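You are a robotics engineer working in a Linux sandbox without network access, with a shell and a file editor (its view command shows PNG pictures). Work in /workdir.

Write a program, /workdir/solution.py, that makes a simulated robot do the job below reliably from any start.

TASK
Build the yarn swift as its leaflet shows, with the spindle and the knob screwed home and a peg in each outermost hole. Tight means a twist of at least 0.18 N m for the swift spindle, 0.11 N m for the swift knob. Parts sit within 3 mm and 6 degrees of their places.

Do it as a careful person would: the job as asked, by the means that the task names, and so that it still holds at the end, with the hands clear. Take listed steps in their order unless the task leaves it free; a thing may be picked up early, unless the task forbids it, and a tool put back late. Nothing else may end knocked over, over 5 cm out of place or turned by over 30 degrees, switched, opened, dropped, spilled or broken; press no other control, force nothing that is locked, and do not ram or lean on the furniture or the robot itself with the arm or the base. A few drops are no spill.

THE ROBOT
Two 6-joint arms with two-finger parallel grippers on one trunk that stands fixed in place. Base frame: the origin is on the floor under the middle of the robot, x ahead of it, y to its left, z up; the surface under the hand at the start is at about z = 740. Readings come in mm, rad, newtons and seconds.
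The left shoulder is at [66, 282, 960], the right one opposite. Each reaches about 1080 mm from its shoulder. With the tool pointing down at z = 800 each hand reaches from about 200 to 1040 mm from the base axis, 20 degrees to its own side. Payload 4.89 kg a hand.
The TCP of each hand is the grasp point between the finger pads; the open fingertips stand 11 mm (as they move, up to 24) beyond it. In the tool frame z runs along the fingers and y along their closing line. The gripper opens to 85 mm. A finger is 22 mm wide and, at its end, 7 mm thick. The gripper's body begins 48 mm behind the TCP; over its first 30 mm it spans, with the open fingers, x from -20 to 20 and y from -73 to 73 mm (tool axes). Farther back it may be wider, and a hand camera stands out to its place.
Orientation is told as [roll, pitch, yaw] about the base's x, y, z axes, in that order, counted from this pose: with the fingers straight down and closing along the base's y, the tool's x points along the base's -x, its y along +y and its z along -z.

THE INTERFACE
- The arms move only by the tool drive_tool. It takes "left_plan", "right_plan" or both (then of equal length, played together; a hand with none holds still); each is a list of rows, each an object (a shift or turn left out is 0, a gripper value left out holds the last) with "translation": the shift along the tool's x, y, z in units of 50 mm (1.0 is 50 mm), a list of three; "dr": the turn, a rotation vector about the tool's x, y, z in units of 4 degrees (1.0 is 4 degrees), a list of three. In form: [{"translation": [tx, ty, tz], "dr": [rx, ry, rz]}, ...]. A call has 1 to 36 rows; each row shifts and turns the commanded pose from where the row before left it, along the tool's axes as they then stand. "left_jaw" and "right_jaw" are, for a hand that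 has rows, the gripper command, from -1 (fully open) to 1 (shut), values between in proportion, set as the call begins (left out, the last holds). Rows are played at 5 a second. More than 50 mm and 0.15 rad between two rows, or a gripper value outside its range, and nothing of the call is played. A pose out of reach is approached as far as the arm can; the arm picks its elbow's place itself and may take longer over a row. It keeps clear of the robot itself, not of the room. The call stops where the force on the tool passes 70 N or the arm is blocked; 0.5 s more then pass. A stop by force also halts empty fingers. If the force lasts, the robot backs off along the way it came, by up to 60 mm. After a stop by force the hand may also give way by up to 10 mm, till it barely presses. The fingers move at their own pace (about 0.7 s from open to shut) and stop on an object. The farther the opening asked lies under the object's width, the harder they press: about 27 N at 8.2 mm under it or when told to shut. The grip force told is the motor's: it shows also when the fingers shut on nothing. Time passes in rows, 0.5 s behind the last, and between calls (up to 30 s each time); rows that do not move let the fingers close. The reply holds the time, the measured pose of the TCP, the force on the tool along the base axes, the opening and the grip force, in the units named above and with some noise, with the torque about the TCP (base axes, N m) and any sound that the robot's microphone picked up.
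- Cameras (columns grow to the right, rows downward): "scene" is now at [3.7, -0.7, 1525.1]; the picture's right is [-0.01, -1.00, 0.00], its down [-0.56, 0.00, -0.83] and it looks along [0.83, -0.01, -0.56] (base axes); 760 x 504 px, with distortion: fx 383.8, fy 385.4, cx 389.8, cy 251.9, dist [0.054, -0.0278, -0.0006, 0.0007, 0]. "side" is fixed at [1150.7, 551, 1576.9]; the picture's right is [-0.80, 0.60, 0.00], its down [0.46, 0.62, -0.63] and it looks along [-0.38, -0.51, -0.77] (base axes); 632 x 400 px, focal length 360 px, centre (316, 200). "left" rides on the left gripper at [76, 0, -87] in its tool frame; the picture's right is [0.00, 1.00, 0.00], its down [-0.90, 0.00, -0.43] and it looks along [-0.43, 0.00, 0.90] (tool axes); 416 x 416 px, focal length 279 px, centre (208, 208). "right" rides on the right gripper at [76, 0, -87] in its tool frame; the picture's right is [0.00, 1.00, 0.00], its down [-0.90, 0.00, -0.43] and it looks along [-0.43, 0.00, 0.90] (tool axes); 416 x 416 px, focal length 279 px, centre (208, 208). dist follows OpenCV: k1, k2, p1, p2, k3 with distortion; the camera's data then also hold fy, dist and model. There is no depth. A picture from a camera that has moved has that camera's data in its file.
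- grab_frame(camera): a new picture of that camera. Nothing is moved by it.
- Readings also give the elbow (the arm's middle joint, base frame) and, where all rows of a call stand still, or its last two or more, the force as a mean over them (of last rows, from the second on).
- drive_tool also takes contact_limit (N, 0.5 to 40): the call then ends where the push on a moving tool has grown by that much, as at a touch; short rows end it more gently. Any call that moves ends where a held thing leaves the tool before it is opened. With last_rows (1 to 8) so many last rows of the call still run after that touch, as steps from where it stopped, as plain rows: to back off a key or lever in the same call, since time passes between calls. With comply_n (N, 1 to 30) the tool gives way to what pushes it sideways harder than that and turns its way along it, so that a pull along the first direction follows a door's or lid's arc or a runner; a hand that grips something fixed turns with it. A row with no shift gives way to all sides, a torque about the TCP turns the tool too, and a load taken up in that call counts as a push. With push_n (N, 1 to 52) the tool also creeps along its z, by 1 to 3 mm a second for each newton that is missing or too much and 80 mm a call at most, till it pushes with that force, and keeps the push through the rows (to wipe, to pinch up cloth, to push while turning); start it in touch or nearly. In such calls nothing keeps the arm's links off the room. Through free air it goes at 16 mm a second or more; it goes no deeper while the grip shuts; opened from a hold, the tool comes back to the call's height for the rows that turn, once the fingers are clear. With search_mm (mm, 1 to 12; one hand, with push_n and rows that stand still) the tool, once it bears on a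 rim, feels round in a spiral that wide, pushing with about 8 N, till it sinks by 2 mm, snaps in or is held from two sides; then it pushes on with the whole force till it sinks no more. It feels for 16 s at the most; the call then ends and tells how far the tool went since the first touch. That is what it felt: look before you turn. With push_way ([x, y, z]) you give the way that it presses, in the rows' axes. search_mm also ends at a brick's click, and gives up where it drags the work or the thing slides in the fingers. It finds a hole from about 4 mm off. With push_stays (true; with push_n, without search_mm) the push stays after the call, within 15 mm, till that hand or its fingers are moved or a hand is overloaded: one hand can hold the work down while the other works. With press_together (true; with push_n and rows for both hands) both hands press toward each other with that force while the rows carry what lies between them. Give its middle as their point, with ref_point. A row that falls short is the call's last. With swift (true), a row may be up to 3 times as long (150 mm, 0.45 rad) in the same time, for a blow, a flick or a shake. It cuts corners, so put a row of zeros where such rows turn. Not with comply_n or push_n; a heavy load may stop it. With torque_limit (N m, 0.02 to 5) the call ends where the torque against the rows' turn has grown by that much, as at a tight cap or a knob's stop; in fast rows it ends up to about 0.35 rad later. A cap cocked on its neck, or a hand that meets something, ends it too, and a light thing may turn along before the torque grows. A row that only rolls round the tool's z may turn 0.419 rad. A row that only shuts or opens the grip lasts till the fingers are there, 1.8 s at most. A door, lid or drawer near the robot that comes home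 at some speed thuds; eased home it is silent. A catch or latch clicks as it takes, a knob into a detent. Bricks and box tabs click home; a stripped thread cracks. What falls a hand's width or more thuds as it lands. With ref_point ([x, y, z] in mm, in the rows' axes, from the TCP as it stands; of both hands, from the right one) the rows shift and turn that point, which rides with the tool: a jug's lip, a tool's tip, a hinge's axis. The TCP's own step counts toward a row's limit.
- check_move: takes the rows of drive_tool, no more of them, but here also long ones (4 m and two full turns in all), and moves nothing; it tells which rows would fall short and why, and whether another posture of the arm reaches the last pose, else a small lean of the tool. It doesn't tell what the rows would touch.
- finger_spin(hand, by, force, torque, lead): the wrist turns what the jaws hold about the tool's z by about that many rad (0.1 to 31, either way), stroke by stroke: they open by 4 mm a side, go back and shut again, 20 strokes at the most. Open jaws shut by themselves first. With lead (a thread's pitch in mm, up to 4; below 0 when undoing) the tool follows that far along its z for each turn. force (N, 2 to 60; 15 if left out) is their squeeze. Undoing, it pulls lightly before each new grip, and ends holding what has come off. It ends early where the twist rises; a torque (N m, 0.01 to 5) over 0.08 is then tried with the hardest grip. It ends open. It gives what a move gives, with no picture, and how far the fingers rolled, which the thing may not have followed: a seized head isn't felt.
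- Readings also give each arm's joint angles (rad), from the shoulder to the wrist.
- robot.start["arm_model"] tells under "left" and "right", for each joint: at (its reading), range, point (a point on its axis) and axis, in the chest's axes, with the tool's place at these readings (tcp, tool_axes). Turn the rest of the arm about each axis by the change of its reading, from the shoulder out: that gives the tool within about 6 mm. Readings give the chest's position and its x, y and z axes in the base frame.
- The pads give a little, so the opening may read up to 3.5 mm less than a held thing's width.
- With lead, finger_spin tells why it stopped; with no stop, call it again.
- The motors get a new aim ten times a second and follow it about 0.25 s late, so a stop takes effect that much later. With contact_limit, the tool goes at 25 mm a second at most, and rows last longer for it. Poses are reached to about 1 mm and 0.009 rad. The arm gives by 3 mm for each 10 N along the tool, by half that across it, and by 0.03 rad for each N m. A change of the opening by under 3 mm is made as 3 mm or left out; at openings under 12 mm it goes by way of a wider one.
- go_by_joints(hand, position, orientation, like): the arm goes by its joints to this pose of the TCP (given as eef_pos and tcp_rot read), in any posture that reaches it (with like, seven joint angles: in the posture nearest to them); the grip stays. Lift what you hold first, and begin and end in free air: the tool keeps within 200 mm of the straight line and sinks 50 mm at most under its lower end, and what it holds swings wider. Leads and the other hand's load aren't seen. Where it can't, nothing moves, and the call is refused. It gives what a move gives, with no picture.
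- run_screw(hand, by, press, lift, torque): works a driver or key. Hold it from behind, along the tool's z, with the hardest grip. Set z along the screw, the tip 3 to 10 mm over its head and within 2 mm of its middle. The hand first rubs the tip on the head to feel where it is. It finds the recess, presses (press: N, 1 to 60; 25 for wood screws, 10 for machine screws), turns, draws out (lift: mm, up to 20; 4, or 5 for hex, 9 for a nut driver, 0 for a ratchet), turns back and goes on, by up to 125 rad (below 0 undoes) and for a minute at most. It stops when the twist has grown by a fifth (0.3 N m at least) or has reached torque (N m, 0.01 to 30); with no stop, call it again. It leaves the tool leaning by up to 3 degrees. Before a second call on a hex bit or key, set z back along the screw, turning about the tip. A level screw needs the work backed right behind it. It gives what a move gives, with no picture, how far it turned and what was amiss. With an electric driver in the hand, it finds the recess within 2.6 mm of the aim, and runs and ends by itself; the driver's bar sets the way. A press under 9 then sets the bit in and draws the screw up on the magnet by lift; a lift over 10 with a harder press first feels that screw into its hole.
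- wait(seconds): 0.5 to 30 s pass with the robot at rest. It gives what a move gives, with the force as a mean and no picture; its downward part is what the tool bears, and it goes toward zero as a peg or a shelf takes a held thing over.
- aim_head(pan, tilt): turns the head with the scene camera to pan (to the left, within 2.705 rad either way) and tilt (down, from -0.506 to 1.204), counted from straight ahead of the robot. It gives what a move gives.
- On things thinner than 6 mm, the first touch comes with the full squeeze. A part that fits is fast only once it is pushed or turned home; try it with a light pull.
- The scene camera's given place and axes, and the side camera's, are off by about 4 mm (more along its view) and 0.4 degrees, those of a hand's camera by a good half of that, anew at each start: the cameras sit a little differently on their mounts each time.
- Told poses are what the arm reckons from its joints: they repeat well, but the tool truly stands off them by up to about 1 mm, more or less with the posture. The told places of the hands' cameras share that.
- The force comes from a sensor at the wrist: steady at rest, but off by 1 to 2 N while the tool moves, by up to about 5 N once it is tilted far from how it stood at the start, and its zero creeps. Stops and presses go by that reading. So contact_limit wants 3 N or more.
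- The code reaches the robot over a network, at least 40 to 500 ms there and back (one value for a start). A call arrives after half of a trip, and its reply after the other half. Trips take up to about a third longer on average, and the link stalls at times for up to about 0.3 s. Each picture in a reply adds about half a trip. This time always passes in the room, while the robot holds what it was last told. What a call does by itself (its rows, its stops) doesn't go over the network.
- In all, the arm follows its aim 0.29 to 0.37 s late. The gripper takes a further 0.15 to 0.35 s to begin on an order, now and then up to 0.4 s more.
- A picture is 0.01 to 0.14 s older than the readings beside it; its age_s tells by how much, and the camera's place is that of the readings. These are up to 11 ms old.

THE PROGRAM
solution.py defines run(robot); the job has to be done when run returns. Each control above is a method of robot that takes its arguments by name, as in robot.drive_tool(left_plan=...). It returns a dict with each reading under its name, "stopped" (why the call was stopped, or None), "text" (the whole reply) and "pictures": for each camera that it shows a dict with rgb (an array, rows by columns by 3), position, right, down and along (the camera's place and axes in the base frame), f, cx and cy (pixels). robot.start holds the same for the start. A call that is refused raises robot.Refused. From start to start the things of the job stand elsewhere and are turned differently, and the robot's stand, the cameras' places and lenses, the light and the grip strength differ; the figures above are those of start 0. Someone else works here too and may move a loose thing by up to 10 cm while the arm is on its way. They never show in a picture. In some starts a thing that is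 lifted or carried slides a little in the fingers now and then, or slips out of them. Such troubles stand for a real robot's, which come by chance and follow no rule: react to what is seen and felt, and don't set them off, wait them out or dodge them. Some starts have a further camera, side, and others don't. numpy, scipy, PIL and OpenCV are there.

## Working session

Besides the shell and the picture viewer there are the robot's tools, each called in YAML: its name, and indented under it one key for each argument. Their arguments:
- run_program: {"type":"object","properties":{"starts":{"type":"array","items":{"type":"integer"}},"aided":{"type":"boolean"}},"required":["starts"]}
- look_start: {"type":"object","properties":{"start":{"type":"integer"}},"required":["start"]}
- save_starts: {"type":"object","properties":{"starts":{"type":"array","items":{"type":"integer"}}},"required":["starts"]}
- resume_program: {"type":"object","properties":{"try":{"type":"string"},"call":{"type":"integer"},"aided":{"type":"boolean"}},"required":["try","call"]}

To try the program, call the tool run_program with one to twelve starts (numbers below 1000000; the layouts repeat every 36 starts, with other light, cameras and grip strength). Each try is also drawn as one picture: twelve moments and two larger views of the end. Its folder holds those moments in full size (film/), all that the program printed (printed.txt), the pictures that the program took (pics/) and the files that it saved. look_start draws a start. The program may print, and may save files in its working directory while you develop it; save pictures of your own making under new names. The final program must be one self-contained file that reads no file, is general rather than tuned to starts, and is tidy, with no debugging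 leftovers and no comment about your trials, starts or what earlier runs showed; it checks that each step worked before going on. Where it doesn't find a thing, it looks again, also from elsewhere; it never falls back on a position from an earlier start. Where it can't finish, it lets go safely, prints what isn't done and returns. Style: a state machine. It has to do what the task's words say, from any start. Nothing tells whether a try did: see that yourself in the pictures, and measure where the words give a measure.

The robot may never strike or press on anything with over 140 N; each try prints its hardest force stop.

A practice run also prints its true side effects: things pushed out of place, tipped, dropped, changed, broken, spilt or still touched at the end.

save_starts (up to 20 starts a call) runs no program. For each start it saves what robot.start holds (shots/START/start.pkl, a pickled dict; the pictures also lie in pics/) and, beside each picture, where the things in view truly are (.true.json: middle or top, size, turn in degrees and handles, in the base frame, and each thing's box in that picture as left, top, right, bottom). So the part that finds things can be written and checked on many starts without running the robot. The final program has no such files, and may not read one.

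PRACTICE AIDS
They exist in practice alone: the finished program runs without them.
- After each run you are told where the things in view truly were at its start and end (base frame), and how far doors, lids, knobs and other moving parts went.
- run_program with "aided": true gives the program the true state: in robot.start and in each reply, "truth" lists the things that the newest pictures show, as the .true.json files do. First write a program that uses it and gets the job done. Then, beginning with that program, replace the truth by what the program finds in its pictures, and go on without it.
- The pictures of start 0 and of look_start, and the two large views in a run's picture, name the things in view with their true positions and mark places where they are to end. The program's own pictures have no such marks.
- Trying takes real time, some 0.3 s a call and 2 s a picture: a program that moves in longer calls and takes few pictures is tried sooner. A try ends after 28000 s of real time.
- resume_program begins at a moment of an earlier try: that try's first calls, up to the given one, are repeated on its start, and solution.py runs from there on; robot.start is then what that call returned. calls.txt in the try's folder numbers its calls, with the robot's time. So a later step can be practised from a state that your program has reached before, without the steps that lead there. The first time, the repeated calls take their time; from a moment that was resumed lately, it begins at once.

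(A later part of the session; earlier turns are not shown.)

```bash
cd /workdir; cat src/g_skills.py
```

```text
# --------------------------------------------------------------------------
# Skills: looking, picking, placing and screwing
# --------------------------------------------------------------------------

NUDGES = np.vstack([np.zeros((2, 3)), ring(1.2, 0, 5), ring(2.2, 0, 7)])  # tried in turn where a part does not go in
ARM_SWINGS = np.array([0] + [way * angle for angle in (3, 6, 9, 13, 18, 24, 31, 38) for way in (1, -1)]) * DEG


@dataclass
class Seat:
    """A part's place on the part that carries it, or on the board if there is none.

    Coming down, the part meets its hole or notch at the height entry and is let go at the height drop.
    With feel, the carrier stands firm enough for the hand to feel round for the hole.
    """
    carrier: Part
    offset: np.ndarray
    entry: float = 0.0
    drop: float = 0.0
    feel: bool = False

    @property
    def pose(self):
        return self.carrier.pose @ self.offset if self.carrier else self.offset

    def goals(self, shape):
        return goals_at(shape, [(moved(self.pose, UP * self.drop), 0.0)])


class Worker:
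    def __init__(self, robot):
        self.robot, self.scene = robot, Scene()
        self.hands = [Hand(robot, "left", 1), Hand(robot, "right", -1)]
        self.planner = Planner(self.scene, self.hands)
        self.pressing = None  # the hand that holds the feet down
        self.variants = itertools.cycle((0, 1, -1))  # each survey looks from elsewhere than the last

    # Moving

    def park(self, hand):
        if not hand.is_parked:
            self.go(hand, hand.rest)

    def go(self, hand, end, gap=None):
        """Takes the hand through free air. The fingers open on the way if there is room, else at its end."""
        gap = hand.gap if gap is None else gap
        opens_late = gap > hand.gap + 1 and self.planner.room(hand, hand.tool, gap) < 12
        for on_the_way in [hand.gap] if opens_late else [gap, min(gap, hand.gap)]:
            route = self.planner.path(hand, end, on_the_way)
            if route:
                break
        else:
            raise Setback(f"there is no clear way for the {hand.name} hand")
        hand.drive(*route, step=25 if hand.held else 45, gap=on_the_way if abs(on_the_way - hand.gap) > 1 else None)
        if norm(hand.tool[:3, 3] - end[:3, 3]) > 2:
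            hand.drive(end)
        if norm(hand.tool[:3, 3] - end[:3, 3]) > 5:
            raise Setback(f"the {hand.name} hand fell short")
        if gap > on_the_way + 1:
            hand.set_gap(gap)

    def travel(self, hand, end, gap=None):
        other = self.planner.other(hand)
        if other is not self.pressing and not other.held:
            self.park(other)
        self.go(hand, end, gap)

    # Looking

    def picture(self, hand):
        reply = self.robot.grab_frame(camera=hand.name)
        return View(reply["pictures"][hand.name], hand.camera, self.scene.board, hand)

    def pictures_from(self, hand, tools):
        views = []
        for tool in tools:
            self.travel(hand, tool, None if hand.held else WIDEST)
            views.append(self.picture(hand))
        return views

    def look_at(self, part, count=2):
        """Close pictures of a part, by the hand that sees it best."""
        distance = 250 if part.shape.is_bar else 215 if part.shape is PEG else 190
        if part.shape.is_bar:
            points = carry(part.pose, grid((-0.5, 0, 0.5), (-0.5, 0.5), [0]) * part.shape.size)
        else:
            points = carry(part.pose, part.shape.surface[::len(part.shape.surface) // 12])
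        points += (part.position + 2 * UP) - points.mean(0)
        options = [(*self.planner.viewpoints(hand, points, distance, count, [part], -0.2 * part.shape.is_bar), hand)
                   for hand in self.hands]
        cost, tools, hand = min(options, key=lambda option: option[0] + 0.7 * option[2].is_parked)
        if not np.isfinite(cost):
            raise Setback(f"the {part.name} lies where the hands cannot look at it", part)
        return self.pictures_from(hand, tools)

    def overview(self, hand, variant=0):
        """Pictures from above of the hand's half of the board; each variant looks from elsewhere."""
        tools = []
        for x, y in ((-110, 330), (90, 330), (90, 110), (-110, 110)):
            point = self.scene.board.position + [x, y * hand.side, 0]
            for lean in range(15 * (x > 0), 50, 8):
                rotation = turn(LEFT * -lean * DEG) @ turn(UP * variant * 1.1 * hand.side) @ TOOL_DOWN
                eye = CAMERA_MOUNT[:3, 3] + (400 - 20 * variant) * CAMERA_MOUNT[:3, :3] @ unit([0, -0.22, 1])
                tool = pose(point - rotation @ eye, rotation)
                if Posture(hand.side, tool).reachable and self.planner.room(hand, tool, WIDEST) > 20:
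                    tools.append(tool)
                    break
        return self.pictures_from(hand, tools)

    def calibrate(self, hand, views):
        """Learns how the hand's camera really sits, from a bar seen from five sides."""
        scene = self.scene
        for shape in (ARM, CROSS_FOOT)[::hand.side]:
            target = Part("bar", shape)
            if search(target, views, [], scene.board) > 0.7 and abs(target.axis[2]) > 0.99:
                break
        else:
            raise Setback("no bar lies flat for checking the camera")
        target.pose = rested(target, scene.board)
        tools = []
        for azimuth, back, height in ((-100, 30, 165), (-50, 90, 215), (0, 30, 165), (50, 90, 215), (100, 30, 165)):
            options = [pose(target.position + [-back - more, 0, height], turn(UP * azimuth * DEG) @ TOOL_DOWN)
                       for more in (0, 40, 80)]
            tools += [tool for tool in options if Posture(hand.side, tool).reachable][:1]
        if fit([target], self.pictures_from(hand, tools), (), RESTING, (10, 8, 5, 3, 2, 2), hand.camera) < 0.7:
            hand.camera.correction = np.eye(4)
            raise Setback(f"the {hand.name} camera could not be checked")

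    def find_missing(self, views):
        """Looks for the parts whose places are not known, on the board and on top of other things."""
        scene = self.scene
        for part in scene.loose():
            finds = []
            for lift in (0, 20, 45, 70) if part.pose is None else ():
                finds.append((search(part, views, scene.things(scene.leaflet), scene.board, lift), part.pose))
                if finds[-1][0] > 0.72:
                    break
            if finds:
                part.pose = max(finds, key=first)[1]

    def survey(self, views=None):
        """Brings the whole scene up to date."""
        scene = self.scene
        for variant in itertools.islice(self.variants, 3):
            views = views or [view for hand in self.hands for view in self.overview(hand, variant)]
            if scene.built and self.refit_swift(views) < GOOD_FIT:
                self.find_swift(views)
            for part in scene.loose():
                if part.pose is not None and self.refit(part, best_views(views, part.position)) < GOOD_FIT:
                    part.pose = None
            if scene.holder.pose is not None:
                self.refit(scene.holder, best_views(views, scene.holder.position))
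            self.find_missing(views)
            missing = [part for part in scene.parts if part.pose is None]
            if not missing:
                return views
            views = None
        raise Setback(f"the {missing[0].name} is nowhere to be seen")

    def others(self, *parts):
        scene = self.scene
        return scene.things(scene.leaflet, scene.board, *parts, *(hand.held for hand in self.hands))

    def refit(self, part, views, *without):
        """Fits a part that should lie as it did, within a few mm of where it is believed to be."""
        return fit([part], views, self.others(part, *without), (3, 3, *RESTING[2:5], 0.05), (8, 5, 3, 2))

    def refit_swift(self, views):
        """Fits what is built: the feet with what is fast on them, then the arms, which turn freely."""
        foot, built = self.scene.foot, self.scene.built
        turning = [part for part in built if part.shape in (ARM, PEG)]
        fast, fits = [part for part in built if part not in turning], []
        level = UP * (rested(foot, self.scene.board)[2, 3] - foot.position[2])
        for shift, reaches, least, doubt in ((2, (5, 3, 2), 40, 0.0), (15, (16, 10, 5, 3, 2), 80, 0.08)):
            trial = [Part(part.name, part.shape, moved(part.pose, level)) for part in fast]
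            leeway = (shift, shift, 0.2, *RESTING[3:5], shift / 60)
            score = fit(trial, views, self.others(*built) + turning, leeway, reaches, least=least)
            fits.append((score - doubt, trial))
            if fits[-1][0] > 0.75:
                break
        score, trial = max(fits, key=first)
        if score > GOOD_FIT - 0.1:
            for part in turning:
                part.pose = moved(part.pose, trial[0].position - foot.position)
            for part, fitted in zip(fast, trial):
                part.pose = fitted.pose
        poses, trials = [part.pose for part in turning], []
        for angle in ARM_SWINGS if turning else ():
            for part, at in zip(turning, poses):
                part.pose = turned(at, turn(UP * angle), foot.position)
            trials.append((fit(turning, views, self.others(), (0.005, 0.005, *RESTING[2:])),
                           [part.pose for part in turning]))
            if trials[-1][0] > 0.65:
                break
        for part, at in zip(turning, max(trials + [(GOOD_FIT - 0.1, poses)], key=first)[1]):
            part.pose = at
        return score

    def find_swift(self, views):
        """Looks for what is built, should it have been moved as a whole."""
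        scene, trials = self.scene, []
        poses, cells = [part.pose for part in scene.built], work_area(scene.board)
        for shape, height in ((SWIFT_FOOT, 18), (ARM, 72)):
            known = [part for part in scene.loose() if part.pose is not None]
            image = colour_map(views, shape.colour, cells, [BOARD_TOP + height], known)
            for x, y, yaw in peaks(image, cells, *shape.size[:2], np.arange(0, np.pi, 3 * DEG), 3):
                change = turned(np.eye(4), turn(UP * wrap(yaw - bearing(poses[0][:3, 0]), np.pi / 2)), poses[0][:3, 3])
                for part, at in zip(scene.built, poses):
                    part.pose = moved(change @ at, [x - poses[0][0, 3], y - poses[0][1, 3], 0])
                trials.append((self.refit_swift(views), [part.pose for part in scene.built]))
        score, found = max(trials, key=first, default=(0.0, poses))
        for part, at in zip(scene.built, found if score > GOOD_FIT else poses):
            part.pose = at

    def locate(self, part):
        """Finds out from close by how a loose part lies."""
        scene = self.scene
        for _ in range(4):
            if part.pose is None:
                self.survey()
            views, before = self.look_at(part, 3 if part.shape in (SPINDLE, KNOB) else 2), part.pose
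            lift = max(carry(before, part.shape.surface)[:, 2].min() - ground(scene.board, part.position), 0)
            yaw = bearing(before[:3, 0] if part.shape.is_bar else before[:3, 2])
            for _ in range(3):
                spot = part.middle
                score = recognise(part, views, self.others(part), scene.board, spot, yaw, lift)
                if norm((part.middle - spot)[:2]) < 4:
                    break
            if score > GOOD_FIT + 0.1 and norm(part.position - before[:3, 3]) < 20:
                part.misses.clear()
                return
            if score < GOOD_FIT + 0.1:
                part.misses.append(before[:3, 3])
                search(part, views, self.others(part), scene.board)
        raise Setback(f"the {part.name} could not be made out", part)

    def height_in_seat(self, part, seat, views, heights=(0.0,)):
        """How far above its seat the part is seen to sit, or None if it is not there or is askew."""
        trials = []
        for height in {*heights, seat.entry / 2, seat.entry}:
            trial = Part(part.name, part.shape, moved(seat.pose, UP * height))
            trials.append((fit([trial], views, self.others(part), (2, 2, 5, 0.04, 0.04, 0.04), (6, 4, 3, 2)), trial))
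        score, best = max(trials, key=first)
        error = best.position - seat.pose[:3, 3]
        askew = angle_between(best.axis, seat.pose[:3, 2]) > (2.5 if part.shape.is_bar else 8) * DEG
        if score > GOOD_FIT and norm(error[:2]) < (5 if part.shape in (SPINDLE, PEG) else 2.5) and not askew:
            return error[2]
        return None

    # Picking and placing

    def grasp(self, move):
        """Checks once more that the part is there, and shuts the fingers on it."""
        hand, part, grip = move.hand, move.part, move.grip
        self.planner.tried.append((hand, part.pose @ inverse(grip.at)))
        self.travel(hand, backed(part.pose @ inverse(grip.at), APPROACH), move.opening)
        seen = Part(part.name, part.shape, part.pose)
        score = fit([seen], [self.picture(hand)], self.others(part), (0.4, 0.4, 0.4, 1e-5, 1e-5, 0.02), (8, 5, 3, 2))
        if score < GOOD_FIT - 0.1 or norm(seen.position - part.position) > 5:
            raise Setback(f"the {part.name} is not where it was")
        part.pose = moved(seen.pose, UP * (part.position[2] - seen.position[2]))
        tool = part.pose @ inverse(grip.at)
        hand.drive(backed(tool, 30))
        if hand.drive(tool, step=4, contact_limit=6) and norm(hand.tool[:3, 3] - tool[:3, 3]) > 2:
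            hand.drive(backed(tool, APPROACH), step=15)
            raise Setback(f"the fingers met something on their way to the {part.name}")
        hand.set_gap(0)
        if not -3.5 < hand.gap - grip.width < 2.5:
            hand.set_gap(move.opening)
            hand.drive(backed(tool, APPROACH), step=15)
            raise Setback(f"the fingers did not get the {part.name} right")
        held, hand.origin = inverse(hand.tool) @ part.pose, part.pose
        held[1, 3] = grip.at[1, 3]
        hand.take(part, pose(held[:3, 3], grip.at[:3, :3]))

    def pick(self, move):
        self.grasp(move)
        self.lift(move.hand)

    def shove(self, part):
        """Pushes a part that cannot be gripped where it lies into the open; tells whether there was a way."""
        plan = None if self.scene.in_holder(part) else self.planner.shove(part)
        if plan:
            hand, tool, shift = plan
            self.planner.tried.append((hand, tool))
            self.travel(hand, backed(tool, APPROACH), 0.0)
            hand.drive(backed(tool, 20), step=4, contact_limit=6)
            hand.drive(tool, step=2, contact_limit=4)
            if norm(hand.tool[:3, 3] - tool[:3, 3]) < 3:
                hand.drive(moved(hand.aim, shift), step=4, contact_limit=8)
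                part.pose = moved(part.pose, (hand.tool - tool)[:3, 3] * [1, 1, 0] - 3 * unit(shift))
                hand.drive(moved(hand.aim, -3 * unit(shift)))
            self.withdraw(hand, APPROACH)
        return bool(plan)

    def turn_over(self, give, take):
        self.pick(give)
        self.travel(give.hand, give.goal @ inverse(give.hand.grip))
        self.refit_grip(give.hand, self.picture(give.hand))
        self.grasp(take)
        self.release(give.hand)
        self.put_down(take.hand, take.goal)

    def lift(self, hand):
        """Raises the held part to where it can be carried, and off the spindle if it is on it."""
        part, spindle = hand.held, self.scene.spindle
        rise = CARRY_HEIGHT
        if spindle in self.scene.built and norm((part.position - spindle.position)[:2]) < 25:
            rise = max(spindle.position[2] + 60 - carry(part.pose, part.shape.surface)[:, 2].min(), 10)
        hand.drive(moved(hand.aim, UP * rise), step=10)

    def refit_grip(self, hand, view):
        """Sees how the held part sits; it may have slid along the pads or swung between them."""
        part, rotation = hand.held, hand.tool[:3, :3]
        trial = Part(part.name, part.shape, hand.tool @ hand.taken)
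        leeway = (1.5 if part.shape.is_bar else 0.5, 0.6, 0.4, 0.005, 0.015 if part.shape.is_bar else 0.008, 0.005)
        score = fit([trial], [view], (), leeway, frame=rotation @ hand.level)
        at, slid = trial.pose if score > GOOD_FIT - 0.1 else part.pose, []
        for slide, angle in ((0, 0), (5, 0), (10, 0), (0, 12), (0, -12), (5, 25), (5, -25)) if score < 0.8 else ():
            trial.pose = moved(turned(part.pose, turn(rotation[:, 1] * angle * DEG), hand.tool[:3, 3]), -UP * slide)
            slid.append((fit([trial], [view], (), (2.5, 0.7, 4, 0.005, 0.08, 0.005),
                             frame=axes(UP, np.cross(rotation[:, 1], UP))), trial.pose))
        better, other = max(slid, key=first, default=(0.0, at))
        change = norm(carry(other, part.shape.surface) - carry(at, part.shape.surface)).max()
        if better > max(score + (0.08 if change > 4 else 0.2), GOOD_FIT + 0.1):
            at, hand.taken = other, inverse(hand.tool) @ other
        hand.grip, part.pose = inverse(hand.tool) @ at, at

    def sight(self, hand, seat, hover):
        """From over the seat and from beside it, sees where the held part and the seat are to each other."""
        mouth = seat.pose[:3, 3] + UP * (seat.entry + hand.held.shape.surface[:, 2].min())

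        def off_view(tool):
            x, y, z = carry(inverse(tool @ CAMERA_MOUNT), mouth[None])[0]
            return abs(abs(x / z) - 0.22) + abs(y / z + 0.3)

        asides = sorted((moved(hover, shift) for shift in ring(62, 10, 12)), key=off_view)
        asides = (tool for tool in asides if Posture(hand.side, tool).reachable and self.planner.is_clear(hand, tool))
        views = self.pictures_from(hand, [*itertools.islice(asides, 1), hover])
        self.refit_grip(hand, views[-1])
        if self.refit_swift(views) < GOOD_FIT - 0.1 and hand.held.shape is not PEG:
            raise Setback("the swift is not where it was")
        if hand.held.shape is PEG:
            arm = Part("arm", ARM, seat.carrier.pose)
            if fit([arm], views, self.others(seat.carrier), (1.5, 1.5, 1, 0.003, 0.02, 0.02)) < GOOD_FIT - 0.15:
                raise Setback("the arm is not where it was")
            return arm.pose @ seat.offset
        return seat.pose

    def aim_at(self, hand, at):
        """Brings the held part to a pose, its lower end as exactly as the arm's steps allow."""
        hand.drive(at @ inverse(hand.grip), step=10)
        end = np.array([[0, 0, hand.held.shape.surface[:, 2].min()]])
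        for _ in range(2):
            error = (carry(at, end) - carry(hand.held.pose, end))[0] * [1, 1, 0]
            if np.abs(error).max() > 0.55:
                hand.drive(moved(hand.aim, np.round(error)))

    def lower(self, hand, height, step):
        """Goes straight down till the held part is at this height or touches; tells whether it touched."""
        way = hand.held.position[2] - height
        return way > 0.5 and hand.drive(moved(hand.aim, -UP * way), step=step, contact_limit=4)

    def come_down(self, hand, seat, level):
        """Lowers the held part from just over its seat, whose height is level; tells whether it went in.

        A bar that has reached the chamfers of its notch slides home when it is let go.
        """
        part, bottom = hand.held, level + (seat.drop - 1 if seat.drop else -4)
        home = level + seat.drop + min((seat.entry - seat.drop) / 2, 3)
        if not self.lower(hand, level + max(seat.entry - 6, seat.drop - 1), 1.0):
            self.lower(hand, bottom, 2.0)
        if seat.feel and part.position[2] > home:
            touch = part.position[2]
            hand.press_down(8, rows=6)
            if home < part.position[2] < touch - 3:
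                self.lower(hand, bottom, 2.0)
        if seat.feel and part.position[2] > home:
            hand.press_down(8, search_mm=4)
        if part.shape is PEG and part.position[2] > home:  # the arm gives way sideways, but not along itself
            along = seat.carrier.pose[:3, 0]
            hand.follow([moved(hand.aim, along * shift) for shift in (0, 1, 2, 2, 1, 0, -1, -2, -2, -1, 0, 0)],
                        **hand.pressure(5))
            if part.position[2] < level - 4:
                hand.drive(moved(hand.aim, UP * (level - 3 - part.position[2])), step=3)
        return part.position[2] < (level + part.shape.size[2] / 2 + 1.5 if part.shape.is_bar else home)

    def set_in(self, hand, seat, goal):
        """Brings the held part down into its seat, turned as in goal. A try that fails may shift the seat."""
        part = hand.held
        twist = pose(rotation=seat.pose[:3, :3].T @ goal[:3, :3])
        for nudge in NUDGES[:3] if seat.feel else NUDGES:
            hover = moved(seat.pose @ twist, UP * max(seat.entry + 22, CARRY_HEIGHT)) @ inverse(hand.grip)
            at = self.sight(hand, seat, hover) @ twist
            tool = moved(at, UP * (seat.drop + 2)) @ inverse(hand.grip)
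            if not Posture(hand.side, tool).reachable or self.planner.room(hand, tool, hand.gap, part) < -2:
                raise Setback(f"the {part.name} has shifted too far in the fingers")
            self.aim_at(hand, moved(at, UP * (seat.entry + 4) + nudge))
            if self.come_down(hand, seat, at[2, 3]):
                return
            hand.drive(moved(hand.aim, UP * (at[2, 3] + seat.entry + 8 - part.position[2])), step=8)
        raise Setback(f"the {part.name} does not go into its place")

    def release(self, hand):
        part, width = hand.held, hand.gap
        inside = fingertip(width) - carry(hand.grip, part.shape.surface[::3])[:, 2].min()
        hand.let_go(width + 10)
        self.withdraw(hand, min(max(inside + 10, 25), 75))

    def withdraw(self, hand, distance):
        hand.drive(backed(hand.aim, distance), step=15)

    def put_down(self, hand, goal):
        part = hand.held
        self.travel(hand, moved(goal, UP * CARRY_HEIGHT) @ inverse(hand.grip))
        self.refit_grip(hand, self.picture(hand))
        into_holder = self.scene.in_holder(Part(part.name, part.shape, goal))
        for nudge in NUDGES:
            self.aim_at(hand, moved(goal, UP * (19 if into_holder else 9) + nudge))
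            self.lower(hand, goal[2, 3] - 8, 1.5)
            if not into_holder or part.position[2] < goal[2, 3] + 5:
                break
            hand.drive(moved(hand.aim, UP * 7), step=8)
        self.release(hand)
        part.pose = goal

    # Screwing

    def press_feet(self, hand, tool):
        above = moved(tool, 4 * UP)
        self.planner.tried.append((hand, tool))
        self.travel(hand, backed(above, 70), 0.0)
        self.pressing = hand
        hand.drive(backed(above, 20), step=15)
        if hand.drive(above, step=4, contact_limit=5) or not hand.drive(moved(tool, -6 * UP), step=1.5, contact_limit=4):
            raise Setback("the fingers did not come down on the foot")
        hand.press_down(15, rows=8, push_stays=True)

    def free_feet(self):
        hand, self.pressing = self.pressing, None
        if hand:
            hand.drive(moved(hand.aim, 5 * UP), backed(moved(hand.aim, 5 * UP), 70), step=15)
            self.park(hand)

    def screw(self, part, depth, lead, torque, undo=False):
        """One hand holds the feet while the other turns the part down; tells whether it came tight.

        The fingertips reach depth below the part's middle.
        """
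        scene, width = self.scene, part.shape.band[2]

        def place():
            return np.append(scene.foot.position[:2], part.position[2] - depth + fingertip(width))

        options = []
        for hand in self.hands:
            tool = with_roll(hand.side, place(), -UP, 0.0)
            cost, press = self.planner.hold(self.planner.other(hand), tool)
            options.append((cost + Posture(hand.side, backed(tool, APPROACH)).strain(), hand, tool, press))
        cost, hand, tool, press = min(options, key=first)
        if not np.isfinite(cost):
            raise Setback(f"there is no room to hold the feet and turn the {part.name}")
        self.press_feet(self.planner.other(hand), press)
        self.travel(hand, backed(tool, 65), width + 16)
        self.refit_swift([self.picture(hand)])
        tool = pose(place(), tool[:3, :3])
        hand.drive(backed(tool, 35))
        if hand.drive(tool, step=4, contact_limit=6):
            self.withdraw(hand, 65)
            raise Setback(f"the fingers met something on their way to the {part.name}")
        if undo:
            hand.spin(-4 * np.pi, -lead, 0.5)
        tight = any(hand.spin(by, lead, torque) for by in (28, 20, 14))
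        self.withdraw(hand, 75)
        self.free_feet()
        return tight
```

```bash
cd /workdir; cat src/h_job.py; cat dev/trace.py
```

```text
# --------------------------------------------------------------------------
# The job, as a state machine
# --------------------------------------------------------------------------

class State(Enum):
    """The value of each state says what is still to do in it."""
    SURVEY = "find the parts"
    CHOOSE_SITE = "choose a place on the board"
    FOOT = "lay down the swift foot"
    CROSS_FOOT = "lay the cross foot into it"
    SPINDLE = "stand the spindle in the feet"
    TIGHTEN_SPINDLE = "screw the spindle home"
    LOWER_WASHER = "put on the lower washer"
    LOWER_ARM = "put on the lower arm"
    UPPER_ARM = "put on the upper arm"
    UPPER_WASHER = "put on the upper washer"
    KNOB = "start the knob on the spindle"
    TIGHTEN_KNOB = "screw the knob home"
    PEGS = "stand a peg in each outermost hole"
    INSPECT = "check the swift"
    DONE = "nothing"


MAX_SETBACKS = 7  # in one state
# Heights over the swift foot's middle: as the part stands on its thread, and screwed home.
SPINDLE_HEIGHTS, KNOB_HEIGHTS = (44.5, 38.5), (90.0, 83.0)
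SPINDLE_TORQUE, KNOB_TORQUE = 0.27, 0.17


class Job(Worker):
    def __init__(self, robot):
        super().__init__(robot)
        self.seats = {}  # of the built parts
        self.state_of = {}  # in which each of them was put in
        self.calibrated, self.cocked = [], False
        self.state, self.setbacks = State.SURVEY, Counter()

    def run(self):
        while self.state is not State.DONE:
            try:
                self.state = getattr(self, "do_" + self.state.name.lower())()
            except (Setback, self.robot.Refused) as setback:
                if not self.recover(setback):
                    return self.give_up()
        print("The yarn swift is built.")

    # The states. Each returns the next one, or raises a Setback.

    def do_survey(self):
        scene = self.scene
        for hand in self.hands:
            self.park(hand)
        self.robot.aim_head(pan=0.1 * (-1) ** self.setbacks[self.state] * self.setbacks[self.state], tilt=0.75)
        picture = self.robot.grab_frame(camera="scene")["pictures"]["scene"]
        if find_board(scene.board, View(picture, Camera(), scene.board)) < 0.3:
            raise Setback("the board is not to be seen")
        scene.leaflet.pose, views = scene.board.pose, []
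        for hand in self.hands:
            own = self.overview(hand)
            if hand not in self.calibrated:
                self.calibrate(hand, own)
                self.calibrated.append(hand)
            views += own
        fit([scene.board], views, (), RESTING)
        scene.leaflet.pose = scene.board.pose
        views = self.survey(views)
        tell_feet_apart(scene.foot, scene.cross_foot, views, self.others(scene.foot, scene.cross_foot))
        find_holder(scene.holder, scene.pegs, views, self.others(), scene.board)
        return State.CHOOSE_SITE

    def do_choose_site(self):
        self.scene.choose_site()
        return State.FOOT

    def do_foot(self):
        scene, foot = self.scene, self.scene.foot
        self.clear_site(foot)
        seat = Seat(None, scene.site)
        move = self.fetch(foot, seat)
        self.put_down(move.hand, move.goal)
        self.locate(foot)
        if foot.axis[2] < 0.999 or norm(foot.position - scene.site[:3, 3]) > 15:
            raise Setback("the swift foot does not lie flat in its place")
        self.record(foot, seat)
        return State.CROSS_FOOT

    def do_cross_foot(self):
        scene = self.scene
        if norm(scene.foot.position - scene.site[:3, 3]) > 25:
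            scene.built.clear()
            self.survey()
            return State.CHOOSE_SITE
        self.clear_site(scene.cross_foot)
        self.install(scene.cross_foot, Seat(scene.foot, CROSSWISE, entry=18, drop=3))
        return State.SPINDLE

    def do_spindle(self):
        self.install(self.scene.spindle, self.on_axis(SPINDLE_HEIGHTS[0], entry=9))
        return State.TIGHTEN_SPINDLE

    def do_tighten_spindle(self):
        self.tighten(self.scene.spindle, SPINDLE_HEIGHTS, depth=24, lead=1.0, torque=SPINDLE_TORQUE)
        return State.LOWER_WASHER

    def do_lower_washer(self):
        self.install(self.nearest(self.scene.washers), self.on_axis(43, entry=44))
        return State.LOWER_ARM

    def do_lower_arm(self):
        arm = max(self.loose_of(self.scene.arms), key=lambda part: part.axis[2])
        self.install(arm, self.on_axis(55, entry=36))
        return State.UPPER_ARM

    def do_upper_arm(self):
        self.align_arms()
        lower = next(arm for arm in self.scene.arms if arm in self.scene.built)
        self.install(self.nearest(self.scene.arms), Seat(lower, CROSSWISE, entry=28, drop=3, feel=True))
        return State.UPPER_WASHER

    def do_upper_washer(self):
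        self.install(self.nearest(self.scene.washers), self.on_axis(67, entry=20))
        return State.KNOB

    def do_knob(self):
        self.align_arms()
        self.install(self.scene.knob, self.on_axis(KNOB_HEIGHTS[0], entry=4))
        return State.TIGHTEN_KNOB

    def do_tighten_knob(self):
        self.tighten(self.scene.knob, KNOB_HEIGHTS, depth=6, lead=1.25, torque=KNOB_TORQUE)
        return State.PEGS

    def do_pegs(self):
        self.align_arms()
        self.install(*self.next_peg())
        if self.loose_of(self.scene.pegs):
            self.setbacks[State.PEGS] = 0
            return State.PEGS
        return State.INSPECT

    def do_inspect(self):
        self.refit_swift(self.look_at(self.scene.built[4], 3))
        self.align_arms()
        views = [view for hand in self.hands for view in self.overview(hand)]
        self.refit_swift(views)
        state = self.check_built(views)
        for hand in self.hands:
            self.park(hand)
        return state or State.DONE

    # What the states have in common

    def on_axis(self, height, entry):
        return Seat(self.scene.foot, pose(UP * height), entry, feel=True)

    def loose_of(self, parts):
        return [part for part in parts if part not in self.scene.built]

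    def nearest(self, parts):
        """Of these, the loose part that the growing swift would hem in first."""
        return min(self.loose_of(parts), key=self.scene.room_for_swift)

    def clear_site(self, but):
        for _ in range(8):
            if not self.scene.in_the_way(but):
                return
            part = self.scene.in_the_way(but)[0]
            self.locate(part)
            self.put_aside(part)
        raise Setback("the place for the swift does not come clear")

    def record(self, part, seat):
        self.scene.built.append(part)
        self.seats[part], self.state_of[part] = seat, self.state

    def next_peg(self):
        """The next peg and its hole. Opposite holes follow each other, to keep the arms level."""
        holes = [Seat(arm, pose((end * PEG_RADIUS, 0, 43.5 * up), (np.eye(4) if up > 0 else FLIP)[:3, :3]), entry=14)
                 for arm in self.scene.arms for up in [np.sign(arm.axis[2])] for end in (1, -1)]
        pegs = self.loose_of(self.scene.pegs)
        taken = [peg.position for peg in self.scene.pegs if peg not in pegs]
        holes = [hole for hole in holes if all(norm(hole.pose[:3, 3] - place) > 30 for place in taken)]
        for peg, hole in itertools.product(pegs, holes):
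            if norm(peg.position - hole.pose[:3, 3]) < 20:
                return peg, hole
        holes = sorted(holes, key=lambda hole: sum(other.carrier is hole.carrier for other in holes))

        def effort(peg, hole):
            return min(sum(max(norm(place[:2] - [60, 420 * side]) - 800, 0) ** 2
                           for place in (peg.position, hole.pose[:3, 3])) for side in (1, -1))

        return min(itertools.permutations(pegs), key=lambda order: sum(map(effort, order, holes)))[0], holes[0]

    def places_aside(self, part, upper):
        """Where the part may be put aside, with its axis as near to upper as it can rest: [(pose, cost)].

        A bar that lies on its side is put on its edge, so that it tips over the right way.
        """
        shape, flat = part.shape, (np.eye(4) if upper[2] > 0 else FLIP)[:3, :3]
        if shape.is_bar:
            rolls = (0,) if abs(part.axis[2]) > abs(part.pose[2, 1]) else (48, -48)
            ways = [turn(UP * yaw * DEG) @ turn(AHEAD * roll * DEG) @ flat
                    for yaw in range(0, 180, 30) for roll in rolls]
        elif shape is WASHER or shape is KNOB and upper[2] > 0.7:
            ways = [np.eye(3)]
        else:
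            ways = [turn(UP * yaw * DEG) @ turn(LEFT * np.pi / 2) for yaw in range(0, 360, 45)]
        return [place for way in ways for place in self.scene.free_places(part, way)]

    def direct_move(self, part, seat):
        """The move that brings the part into its seat, or None. The knob is turned at once, so it is held straight."""
        grips = [grip for grip in grips_on(part) if not (part.shape is KNOB and grip.lean)]
        return self.planner.move(part, seat.goals(part.shape), seat.entry + 25, grips)

    def way_on(self, part, at, seat):
        """The cost of the next move towards the seat, were the part put aside at this pose."""
        here, part.pose = part.pose, at
        if part.shape is KNOB and at[2, 2] < 0.5:
            move = self.planner.move(part, goals_at(KNOB, self.places_aside(part, UP)), CARRY_HEIGHT, grips_on(part))
        else:
            move = self.direct_move(part, seat)
        part.pose = here
        return move.cost if move else 12.0

    def move_aside(self, part, seat):
        """The move that puts the part down at a free spot, or None; with a seat, so that the way on is easy."""
        on_side = part.shape.is_bar and abs(part.axis[2]) < abs(part.pose[2, 1])
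        uppers = (UP, AHEAD) if part.shape is KNOB else [seat.pose[:3, 2] if seat and on_side else part.axis]
        for upper in uppers:
            places = self.places_aside(part, upper)
            if seat and not on_side:
                places = [(at, cost + self.way_on(part, at, seat)) for at, cost in places]
            for grips in (grips_on(part), end_grips(part)):
                move = self.planner.move(part, goals_at(part.shape, places), CARRY_HEIGHT, grips)
                if move:
                    return move
        return None

    def put_aside(self, part, seat=None, depth=0):
        """Puts the part aside; or moves what keeps the fingers from it; or slides it to where they have room."""
        hindrance, room = self.planner.hindrance(part)
        move = self.move_aside(part, seat) if room > -1 or depth else None
        if move:
            self.pick(move)
            self.put_down(move.hand, move.goal)
        elif self.swing_arms_from(part):
            self.put_aside(part, seat, depth)
            self.align_arms()
        elif room < 30 and depth < 2:
            self.locate(hindrance)
            self.put_aside(hindrance, None, depth + 1)
        elif not self.shove(part):
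            raise Setback(f"the fingers cannot get at the {part.name}")

    def fetch(self, part, seat):
        """Picks the part up by a grip that fits its seat, first moving whatever stands against that."""
        for attempt in range(5):
            self.locate(part)
            free = self.planner.hindrance(part)[1] > -1
            move = self.direct_move(part, seat) if free else None
            if move and move.cost < 6 + 4 * attempt:
                self.pick(move)
                return move
            moves = None
            if free and part.shape.is_bar and part.axis @ seat.pose[:3, 2] < -0.7:
                moves = self.planner.handover(part, goals_at(part.shape, self.places_aside(part, seat.pose[:3, 2])))
            if moves:
                self.turn_over(*moves)
            else:
                self.put_aside(part, seat)
        raise Setback(f"no grip was found for the {part.name}")

    def install(self, part, seat):
        """Brings a part into its seat, unless it is there already, and sees that it sits."""
        if norm(part.position - seat.pose[:3, 3]) > 12 or not self.is_seated(part, seat):
            move = self.fetch(part, seat)
            self.set_in(move.hand, seat, move.goal)
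            if part.shape is KNOB:
                move.hand.spin(2 * np.pi, 1.25, KNOB_TORQUE)
                self.withdraw(move.hand, APPROACH)
            else:
                self.release(move.hand)
            if not self.is_seated(part, seat):
                raise Setback(f"the {part.name} does not sit right", part)
        self.record(part, seat)

    def is_seated(self, part, seat):
        before, part.pose = part.pose, seat.pose
        views = self.look_at(part)
        self.refit_swift(views)
        height = self.height_in_seat(part, seat, views)
        threaded = part.shape in (KNOB, SPINDLE)
        seated = height is not None and (-9 if threaded else -4) < height < (2 if part.shape.is_bar else 3.5)
        part.pose = moved(seat.pose, UP * height * threaded) if seated else before
        return seated

    def tighten(self, part, heights, **thread):
        """Screws a part down till the twist is reached, and sees that it has gone all the way."""
        undo, self.cocked = self.cocked, False
        tight = self.screw(part, undo=undo, **thread)
        seat = self.on_axis(heights[1], entry=heights[0] - heights[1])
        views = self.look_at(part, 3)
        self.refit_swift(views)
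        height = self.height_in_seat(part, seat, views)
        if height is None:
            raise Setback(f"the {part.name} does not stand straight")
        if height > 3 or not tight:
            part.pose, self.cocked = moved(seat.pose, UP * height), tight
            raise Setback(f"the {part.name} is not screwed home")
        part.pose, self.seats[part] = seat.pose, seat

    def align_arms(self):
        """Turns the arms back over the feet where they have swung away."""
        self.turn_arms(bearing(self.scene.foot.pose[:3, 0]), np.pi, 2 * DEG)

    def swing_arms_from(self, part):
        """Turns the arms so that a part near them lies midway between two; tells whether that was needed."""
        offset = part.position - self.scene.foot.position
        near = norm(offset) < 280 and any(arm in self.scene.built for arm in self.scene.arms)
        return near and self.turn_arms(bearing(offset) + np.pi / 4, np.pi / 2, 10 * DEG)

    def turn_arms(self, goal, period, tolerance):
        """Turns the built arms to a bearing, give or take a period; tells whether they had to be turned."""
        scene = self.scene
        arms = [part for part in scene.built if part.shape is ARM]
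        for attempt in range(6):
            error = wrap(goal - bearing(arms[0].pose[:3, 0]), period)
            if abs(error) < tolerance:
                return attempt > 0
            change = turned(np.eye(4), turn(UP * np.clip(error, -0.5, 0.5)), arms[0].position)
            hand, tool = self.planner.turning(arms, change)
            self.travel(hand, backed(tool, APPROACH), 46.0)
            if hand.drive(tool, step=4, contact_limit=6):
                self.withdraw(hand, APPROACH)
                raise Setback("the fingers met something on their way to the arm")
            hand.set_gap(24.0)
            hand.drive(*(turned(tool, turn(turn_vector(change[:3, :3]) * share), arms[0].position)
                         for share in (0.25, 0.5, 0.75, 1)), step=4)
            hand.set_gap(44.0)
            self.withdraw(hand, APPROACH)
            for part in scene.built:
                if part.shape in (ARM, PEG):
                    part.pose = change @ part.pose
            self.refit_swift(self.look_at(arms[0]))
        raise Setback("the arms do not stay where they are turned")

    def check_built(self, views):
        """Takes the parts that have left their seats off the list; returns the state that puts them back."""
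        scene = self.scene
        for part in scene.built[:0:-1]:
            covered = part.shape is not PEG and part is not scene.built[-1]
            if covered or self.refit(Part(part.name, part.shape, part.pose), views, part) > GOOD_FIT:
                continue
            if not self.is_seated(part, self.seats[part]):
                scene.built.remove(part)
                part.pose = None
                self.survey()
                return self.check_built(views) or self.state_of[part]
        return None

    # When things go wrong

    def make_safe(self):
        """Frees the feet, puts down whatever is held, and parks the hands."""
        self.free_feet()
        for hand in self.hands:
            if hand.held:
                self.lift(hand)
                part = hand.held
                goals = goals_at(part.shape, self.places_aside(part, part.axis) + [(hand.origin, 4.0)])
                cost, goal = self.planner.delivery(hand, part, Grip(hand.grip, hand.gap, 0, 0), goals, CARRY_HEIGHT, 0)
                if np.isfinite(cost):
                    self.put_down(hand, goal)
                else:
                    self.lower(hand, TABLE_TOP, 4.0)
                    self.release(hand)
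            elif not hand.is_parked and hand.tool[2, 3] < 930:
                self.withdraw(hand, 30)
        for hand in self.hands:
            self.park(hand)

    def recover(self, setback):
        """Gets the hands clear and looks at everything afresh; tells whether to go on."""
        while True:
            print(f"Setback while trying to {self.state.value}: {setback}")
            self.setbacks[self.state] += 1
            if self.setbacks[self.state] > MAX_SETBACKS:
                return False
            try:
                if getattr(setback, "part", None) in self.scene.loose():
                    setback.part.pose = None
                self.make_safe()
                if self.state is not State.SURVEY:
                    self.state = self.check_built(self.survey()) or self.state
                return True
            except (Setback, self.robot.Refused) as further:
                setback = further

    def give_up(self):
        try:
            self.make_safe()
        except (Setback, self.robot.Refused) as setback:
            print(f"The hands could not be parked: {setback}")
        states = list(State)
        print("Not done: " + "; ".join(state.value for state in states[states.index(self.state):-1]) + ".")


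def run(robot):
    Job(robot).run()
# ---- development hook: logs to trace.txt, saves views
import time as _time, pickle as _pickle, traceback as _tb
np.set_printoptions(precision=1, suppress=True, linewidth=170)
_LOG = []; _VIEWS = []; _TRUTH = {}; _T0 = _time.process_time(); _J = [None]; _N = [0]; _SIM = [0]
def _log(*a): _LOG.append(f"[c{_N[0]} v{len(_VIEWS)} t{_SIM[0]:.0f} cpu{_time.process_time()-_T0:.0f}] " + " ".join(str(x) for x in a))
def _p(at): return 'None' if at is None else f"{at[:3,3]} tilt{angle_between(at[:3,2],UP)/DEG:.1f} yaw{bearing(at[:3,0])/DEG:.1f}"
class _Spy:
    def __init__(s, r): s.r = r; s.start = r.start; s.Refused = r.Refused
    def __getattr__(s, n):
        def f(**k):
            if _SIM[0] > LIMIT: raise TimeoutError('dev limit')
            _N[0] += 1; rep = getattr(s.r, n)(**k); _SIM[0] = rep.get('time', _SIM[0])
            if n == 'finger_spin': _log('   spin', k, '->', rep['stopped'], rep.get('fingers rolled'), 'z', rep[k['hand']+'_eef_pos'][2])
            elif 'search_mm' in k: _log('   FEEL', rep['stopped'], [l for l in rep['text'].split('\n') if 'first touch' in l], 'z %.1f' % [h for h in _J[0].hands if h.name + '_plan' in k][0].tool[2, 3], [rep[h + '_eef_pos'] for h in ('left', 'right') if h + '_plan' in k])
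            elif rep.get('stopped') and 'as was asked' not in rep['stopped']: _log('   STOP', rep['stopped'])
            if rep.get('heard'): _log('   HEARD', rep['heard'])
            if n == 'grab_frame': s.pic = rep['pictures'][k['camera']]; s.truth = rep.get('truth')
            return rep
        return f
def _true(part):
    T = _J[0].robot.truth
    if not T or part.pose is None: return ''
    c = [t for t in T if t['name'].split()[-1] == part.name.split()[-1]]
    if not c: return ''
    t = min(c, key=lambda t: norm(np.array(t['centre']) - part.position))
    return f" | truth-est {np.array(t['centre']) - part.position} tilt{t['tilt']} yaw{t['yaw']}"
def _wrap(cls, name, after=None, before=None):
    old = getattr(cls, name)
    def new(self, *a, **k):
        if before: before(self, *a, **k)
        r = old(self, *a, **k)
        if after: after(self, r, *a, **k)
        return r
    setattr(cls, name, new)
def _pic(s, v, h):
    _VIEWS.append(dict(pic={k: x for k, x in s.robot.pic.items() if k != 'rgb'}, green=(h.camera.green, h.camera.brightness), cam=h.name, corr=h.camera.correction, tool=h.tool, gap=h.gap, state=s.state.name, truth=s.robot.truth,
        held=s.scene.parts.index(h.held) if h.held else None, poses=[p.pose for p in s.scene.parts + [s.scene.holder, s.scene.board]], built=[s.scene.parts.index(p) for p in s.scene.built]))
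_wrap(Worker, 'picture', _pic)
_wrap(Worker, 'calibrate', lambda s, r, h, v: _log('calibrated', h.name, h.camera.correction[:3, 3], turn_vector(h.camera.correction[:3, :3]) / DEG))
_wrap(Worker, 'survey', lambda s, r, *a: _log('survey', '; '.join(f"{p.name} {p.position.round()} t{angle_between(p.axis,UP)/DEG:.0f}" for p in s.scene.loose())))
_wrap(Worker, 'locate', lambda s, r, p: _log(' located', p.name, _p(p.pose), _true(p)))
_wrap(Worker, 'pick', lambda s, r, m: _log(' picked gap', m.hand.gap), lambda s, m: _log(' pick', m.part.name, m.hand.name, f'lean{m.grip.lean/DEG:.0f} cost{m.cost:.1f} open{m.opening:.0f} grip', m.grip.at[:3, 3], 'goal', _p(m.goal)))
_wrap(Worker, 'refit_swift', lambda s, r, v: _log(f'  swift {r:.2f}', _p(s.scene.foot.pose), _true(s.scene.foot), *[f'armyaw{bearing(p.pose[:3,0])/DEG:.1f}' for p in s.scene.built[4:5]]))
def _g0(s, h, v): s._g = h.grip
_wrap(Worker, 'refit_grip', lambda s, r, h, v: _log('  grip change', h.grip[:3, 3] - s._g[:3, 3], turn_vector(h.grip[:3, :3] @ s._g[:3, :3].T) / DEG, 'score %.2f' % fit([Part('', h.held.shape, h.held.pose)], [v], (), FIXED, (2,)), _true(h.held)), _g0)
_wrap(Worker, 'aim_at', lambda s, r, h, at: _log('  aimed err', h.held.position - at[:3, 3], 'at', at[:3, 3]))
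_wrap(Worker, 'lower', lambda s, r, h, z, st: _log(f'  lower to {z:.1f}: touched {r} z {h.held.position[2]:.1f}'))
_wrap(Worker, 'height_in_seat', lambda s, r, p, seat, *a: _log(' height_in_seat', p.name, r if r is None else round(r, 1), _true(p)))
_wrap(Worker, 'press_feet', lambda s, r, h, t: _log(' pressing', h.name, _p(h.tool), 'off', h.tool[:3, 3] - t[:3, 3]))
_wrap(Worker, 'turn_over', None, lambda s, g, t: _log(' turn over', g.hand.name, g.grip.at[:3, 3], t.hand.name, t.grip.at[:3, 3]))
_wrap(Worker, 'come_down', lambda s, r, h, seat, z: _log(f'  came down {r} {h.held.position[2] - z:.1f}'))
_wrap(Job, 'put_aside', None, lambda s, p, *a: _log(' put aside', p.name))
_wrap(Planner, 'turning', lambda s, r, a, c: _log(' align by %.1f' % (turn_vector(c[:3, :3])[2] / DEG)))
_wrap(Scene, 'choose_site', lambda s, r: _log('site', _p(s.site), [p.name for p in s.in_the_way(s.foot)]))
_wrap(Job, 'recover', None, lambda s, e: _log('SETBACK', e))
for _s in State:
    if _s is not State.DONE: _wrap(Job, 'do_' + _s.name.lower(), None, lambda s: (_log('==', s.state.name), _snap(s)))
_SNAPS = []
def _snap(j):
    sc = j.scene; al = sc.parts + [sc.holder, sc.board, sc.leaflet]
    _SNAPS.append(dict(call=_N[0], state=j.state.name, poses=[p.pose for p in al], built=[al.index(p) for p in sc.built], site=sc.site,
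        seats={al.index(p): (al.index(s.carrier) if s.carrier else None, s.offset, s.entry, s.drop, j.state_of[p].name) for p, s in j.seats.items()},
        cams=[(h.camera.correction, h.camera.green, h.camera.brightness) for h in j.hands], tools=[(h.tool, h.aim, h.gap) for h in j.hands]))
RESUME = None; LIMIT = 1850
def run(robot):
    if RESUME:
        sn = _pickle.loads(RESUME)
        for h, (t, a, g) in zip(('left', 'right'), sn['tools']):
            robot.start.setdefault(h + '_eef_pos', t[:3, 3]); robot.start.setdefault(h + '_finger_gap', g)
            robot.start.setdefault(h + '_tcp_rot', Rotation.from_matrix(t[:3, :3] @ TOOL_DOWN).as_euler('xyz'))
    j = _J[0] = Job(_Spy(robot)); j.robot.truth = None
    if RESUME:
        sc = j.scene; al = sc.parts + [sc.holder, sc.board, sc.leaflet]; _N[0] = sn['call']
        for p, at in zip(al, sn['poses']): p.pose = at
        sc.built = [al[i] for i in sn['built']]; sc.site = sn['site']; j.state = State[sn['state']]
        for i, (c, o, e, d, st) in sn['seats'].items(): j.seats[al[i]] = Seat(None if c is None else al[c], o, e, d); j.state_of[al[i]] = State[st]
        for h, c, t in zip(j.hands, sn['cams'], sn['tools']): h.camera.correction, h.camera.green, h.camera.brightness = c; h.track(t[1])
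    try: j.run()
    except Exception: _log(_tb.format_exc()); print('CRASH', _tb.format_exc()[-200:])
    finally:
        _log('end rss', __import__('resource').getrusage(0).ru_maxrss // 1024); open('trace.txt', 'w').write('\n'.join(_LOG) + '\n'); _pickle.dump(dict(views=_VIEWS, snaps=_SNAPS), open('trace.pkl', 'wb'))
```

```bash
cd /workdir; cat dev/cover.py; cat dev/build.py; python dev/build.py dev/trace.py; wc -l solution.py; cp -r src /tmp/src_024
```

```text
# planner coverage: parts dropped at random places, ideal execution.  cover.py SEED0 N [kinds]
import sys,glob,pickle,time,traceback; from t_plan3 import *
LOG=[]
def follow(self,tools,gap=None,**o):
    self.tool=self.aim=np.array(tools[-1])
    if gap is not None: self.gap=gap if gap>0 else getattr(self,'expect',0.)
    if self.held: self.held.pose=self.tool@self.grip
    return False
S.Hand.follow=follow; S.Hand.spin=lambda s,*a:setattr(s,'held',None)
S.fit=lambda *a,**k:0.9; S.recognise=lambda *a,**k:0.9
S.Worker.picture=lambda s,h:None; S.Worker.refit_swift=lambda s,v:0.9; S.Worker.refit_grip=lambda s,h,v:None
S.Worker.height_in_seat=lambda s,*a:0.; S.Worker.survey=lambda s,v=None:[]; S.Job.check_built=lambda s,v:None
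def wrapf(cls,n,pre=None,post=None):
    old=getattr(cls,n)
    def new(s,*a,**k):
        if pre: pre(s,*a,**k)
        r=old(s,*a,**k)
        if post: post(s,r,*a,**k)
        return r
    setattr(cls,n,new)
def _loc(s,p):
    if not s.scene.in_holder(p): p.pose=rested(p,s.scene.board) if abs(abs(p.pose[2,1])-.743)<.01 and p.shape.is_bar and False else p.pose
    if p.shape.is_bar and .6<abs(p.axis[2])<.7:
        p.pose=rested(Part('',p.shape,turned(p.pose,swing(p.axis,UP*np.sign(p.axis[2])))),s.scene.board)
wrapf(S.Worker,'locate',_loc)
wrapf(S.Worker,'grasp',lambda s,m:(setattr(m.hand,'expect',m.grip.width),LOG.append(f'{m.hand.name[0].upper()}{m.part.name[:2]}{m.cost:.0f}')),lambda s,r,m:setattr(m.hand,'expect',0.))
wrapf(S.Worker,'shove',None,lambda s,r,p:LOG.append('shove' if r else 'noshove'))
wrapf(S.Planner,'turning',lambda s,*a:LOG.append('~'))
wrapf(S.Worker,'turn_over',lambda s,*a:LOG.append('flip'))
SN=[(f.split('/')[-2],sn) for f in sorted(glob.glob('/workdir/runs/022_*/trace.pkl')) for sn in pickle.load(open(f,'rb'))['snaps'] if sn['site'] is not None]
STATES='FOOT CROSS_FOOT SPINDLE LOWER_WASHER LOWER_ARM LOWER_ARM UPPER_ARM UPPER_ARM UPPER_WASHER KNOB PEGS PEGS PEGS'.split()
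def scenario(seed,states=STATES):
    g=np.random.default_rng(seed); st=states[g.integers(len(states))]
    c=[x for x in SN if x[1]['state']==st]; name,sn=c[g.integers(len(c))]
    j=worker(S,None,sn); sc=j.scene
    for h in j.hands: h.tool=h.aim=h.rest; h.gap=85.
    for p in sc.loose():
        if p.pose is None: return None
    if st=='FOOT': part,goal=sc.foot,sc.site[:3,3]
    elif st=='PEGS': part,seat=j.next_peg(); goal=seat.pose[:3,3]
    else:
        goal=sc.foot.position
        part={'CR':lambda:sc.cross_foot,'SP':lambda:sc.spindle,'KN':lambda:sc.knob}.get(st[:2],lambda:j.nearest(sc.washers) if 'WASHER' in st else max(j.loose_of(sc.arms),key=lambda a:a.axis[2]))()
    p0=part.pose; kind='slip' if g.random()<.75 or part.shape is PEG else 'moved'
    for _ in range(200):
        if kind=='moved': at=moved(p0,heading(g.uniform(0,7))*g.uniform(45,100)); R=rested(part,sc.board)[:3,:3]; xy=at[:3,3]
        else:
            xy=p0[:3,3]+(goal-p0[:3,3])*g.uniform(0,1)+g.normal(0,35,3); R=turn(UP*g.uniform(0,7))
            if part.shape.is_bar: R=R@turn(AHEAD*np.pi*g.choice([0,.5,1],p=[.75,.1,.15]))@(FLIP[:3,:3] if p0[2,2]<0 else np.eye(3))
            elif part.shape in(PEG,SPINDLE): R=R@turn(LEFT*np.pi/2)
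            elif part.shape is KNOB: R=R@turn(LEFT*np.pi*g.choice([0,.5,1]))
        at=laid(part.shape,xy,R,ground(sc.board,xy)); pts=carry(at,part.shape.surface)
        loc=carry(inverse(sc.board.pose),pts)
        if clearance(pts+UP*.6,0.,sc.things(part))<0.4 or loc[:,0].min()<-215: continue
        if kind=='moved' and clearance(pts+UP*12,0.,sc.things(part,sc.board))<10: continue
        if min(Part('',part.shape,at).distance(carry(o.pose,o.shape.surface)).min() for o in sc.things(part,sc.board))<0.4: continue
        part.pose=at; return j,part,f'{seed} {name[9:]} {st} {kind} {part.name} {part.position.round()} t{angle_between(part.axis,UP)/DEG:.0f} y{bearing(at[:3,0 if part.shape.is_bar else 2])/DEG:.0f}'
def play(seed,states=STATES):
    x=scenario(seed,states)
    if not x: return
    j,part,txt=x; LOG.clear(); t=time.time(); ok=False
    for k in range(3):
        try: getattr(j,'do_'+j.state.name.lower())(); ok=True; break
        except Setback as e:
            LOG.append(f'[{e}]')
            try: j.make_safe()
            except Setback as e: LOG.append(f'[[{e}]]')
        except Exception: LOG.append(traceback.format_exc()[-400:]); break
    print('ok  ' if ok else 'FAIL',txt,'|',' '.join(LOG),'%.0fs'%(time.time()-t),flush=True); return j,part
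if __name__=='__main__':
    for seed in range(int(sys.argv[1]),int(sys.argv[1])+int(sys.argv[2])): play(seed,sys.argv[3:] or STATES)
import sys,glob
# build.py [hook.py ...] -> solution.py
parts=[open(f).read().rstrip('\n') for f in sorted(glob.glob('/workdir/src/*.py'))+sys.argv[1:]]
open('/workdir/solution.py','w').write('\n\n\n'.join(parts)+'\n')
2479 solution.py
```

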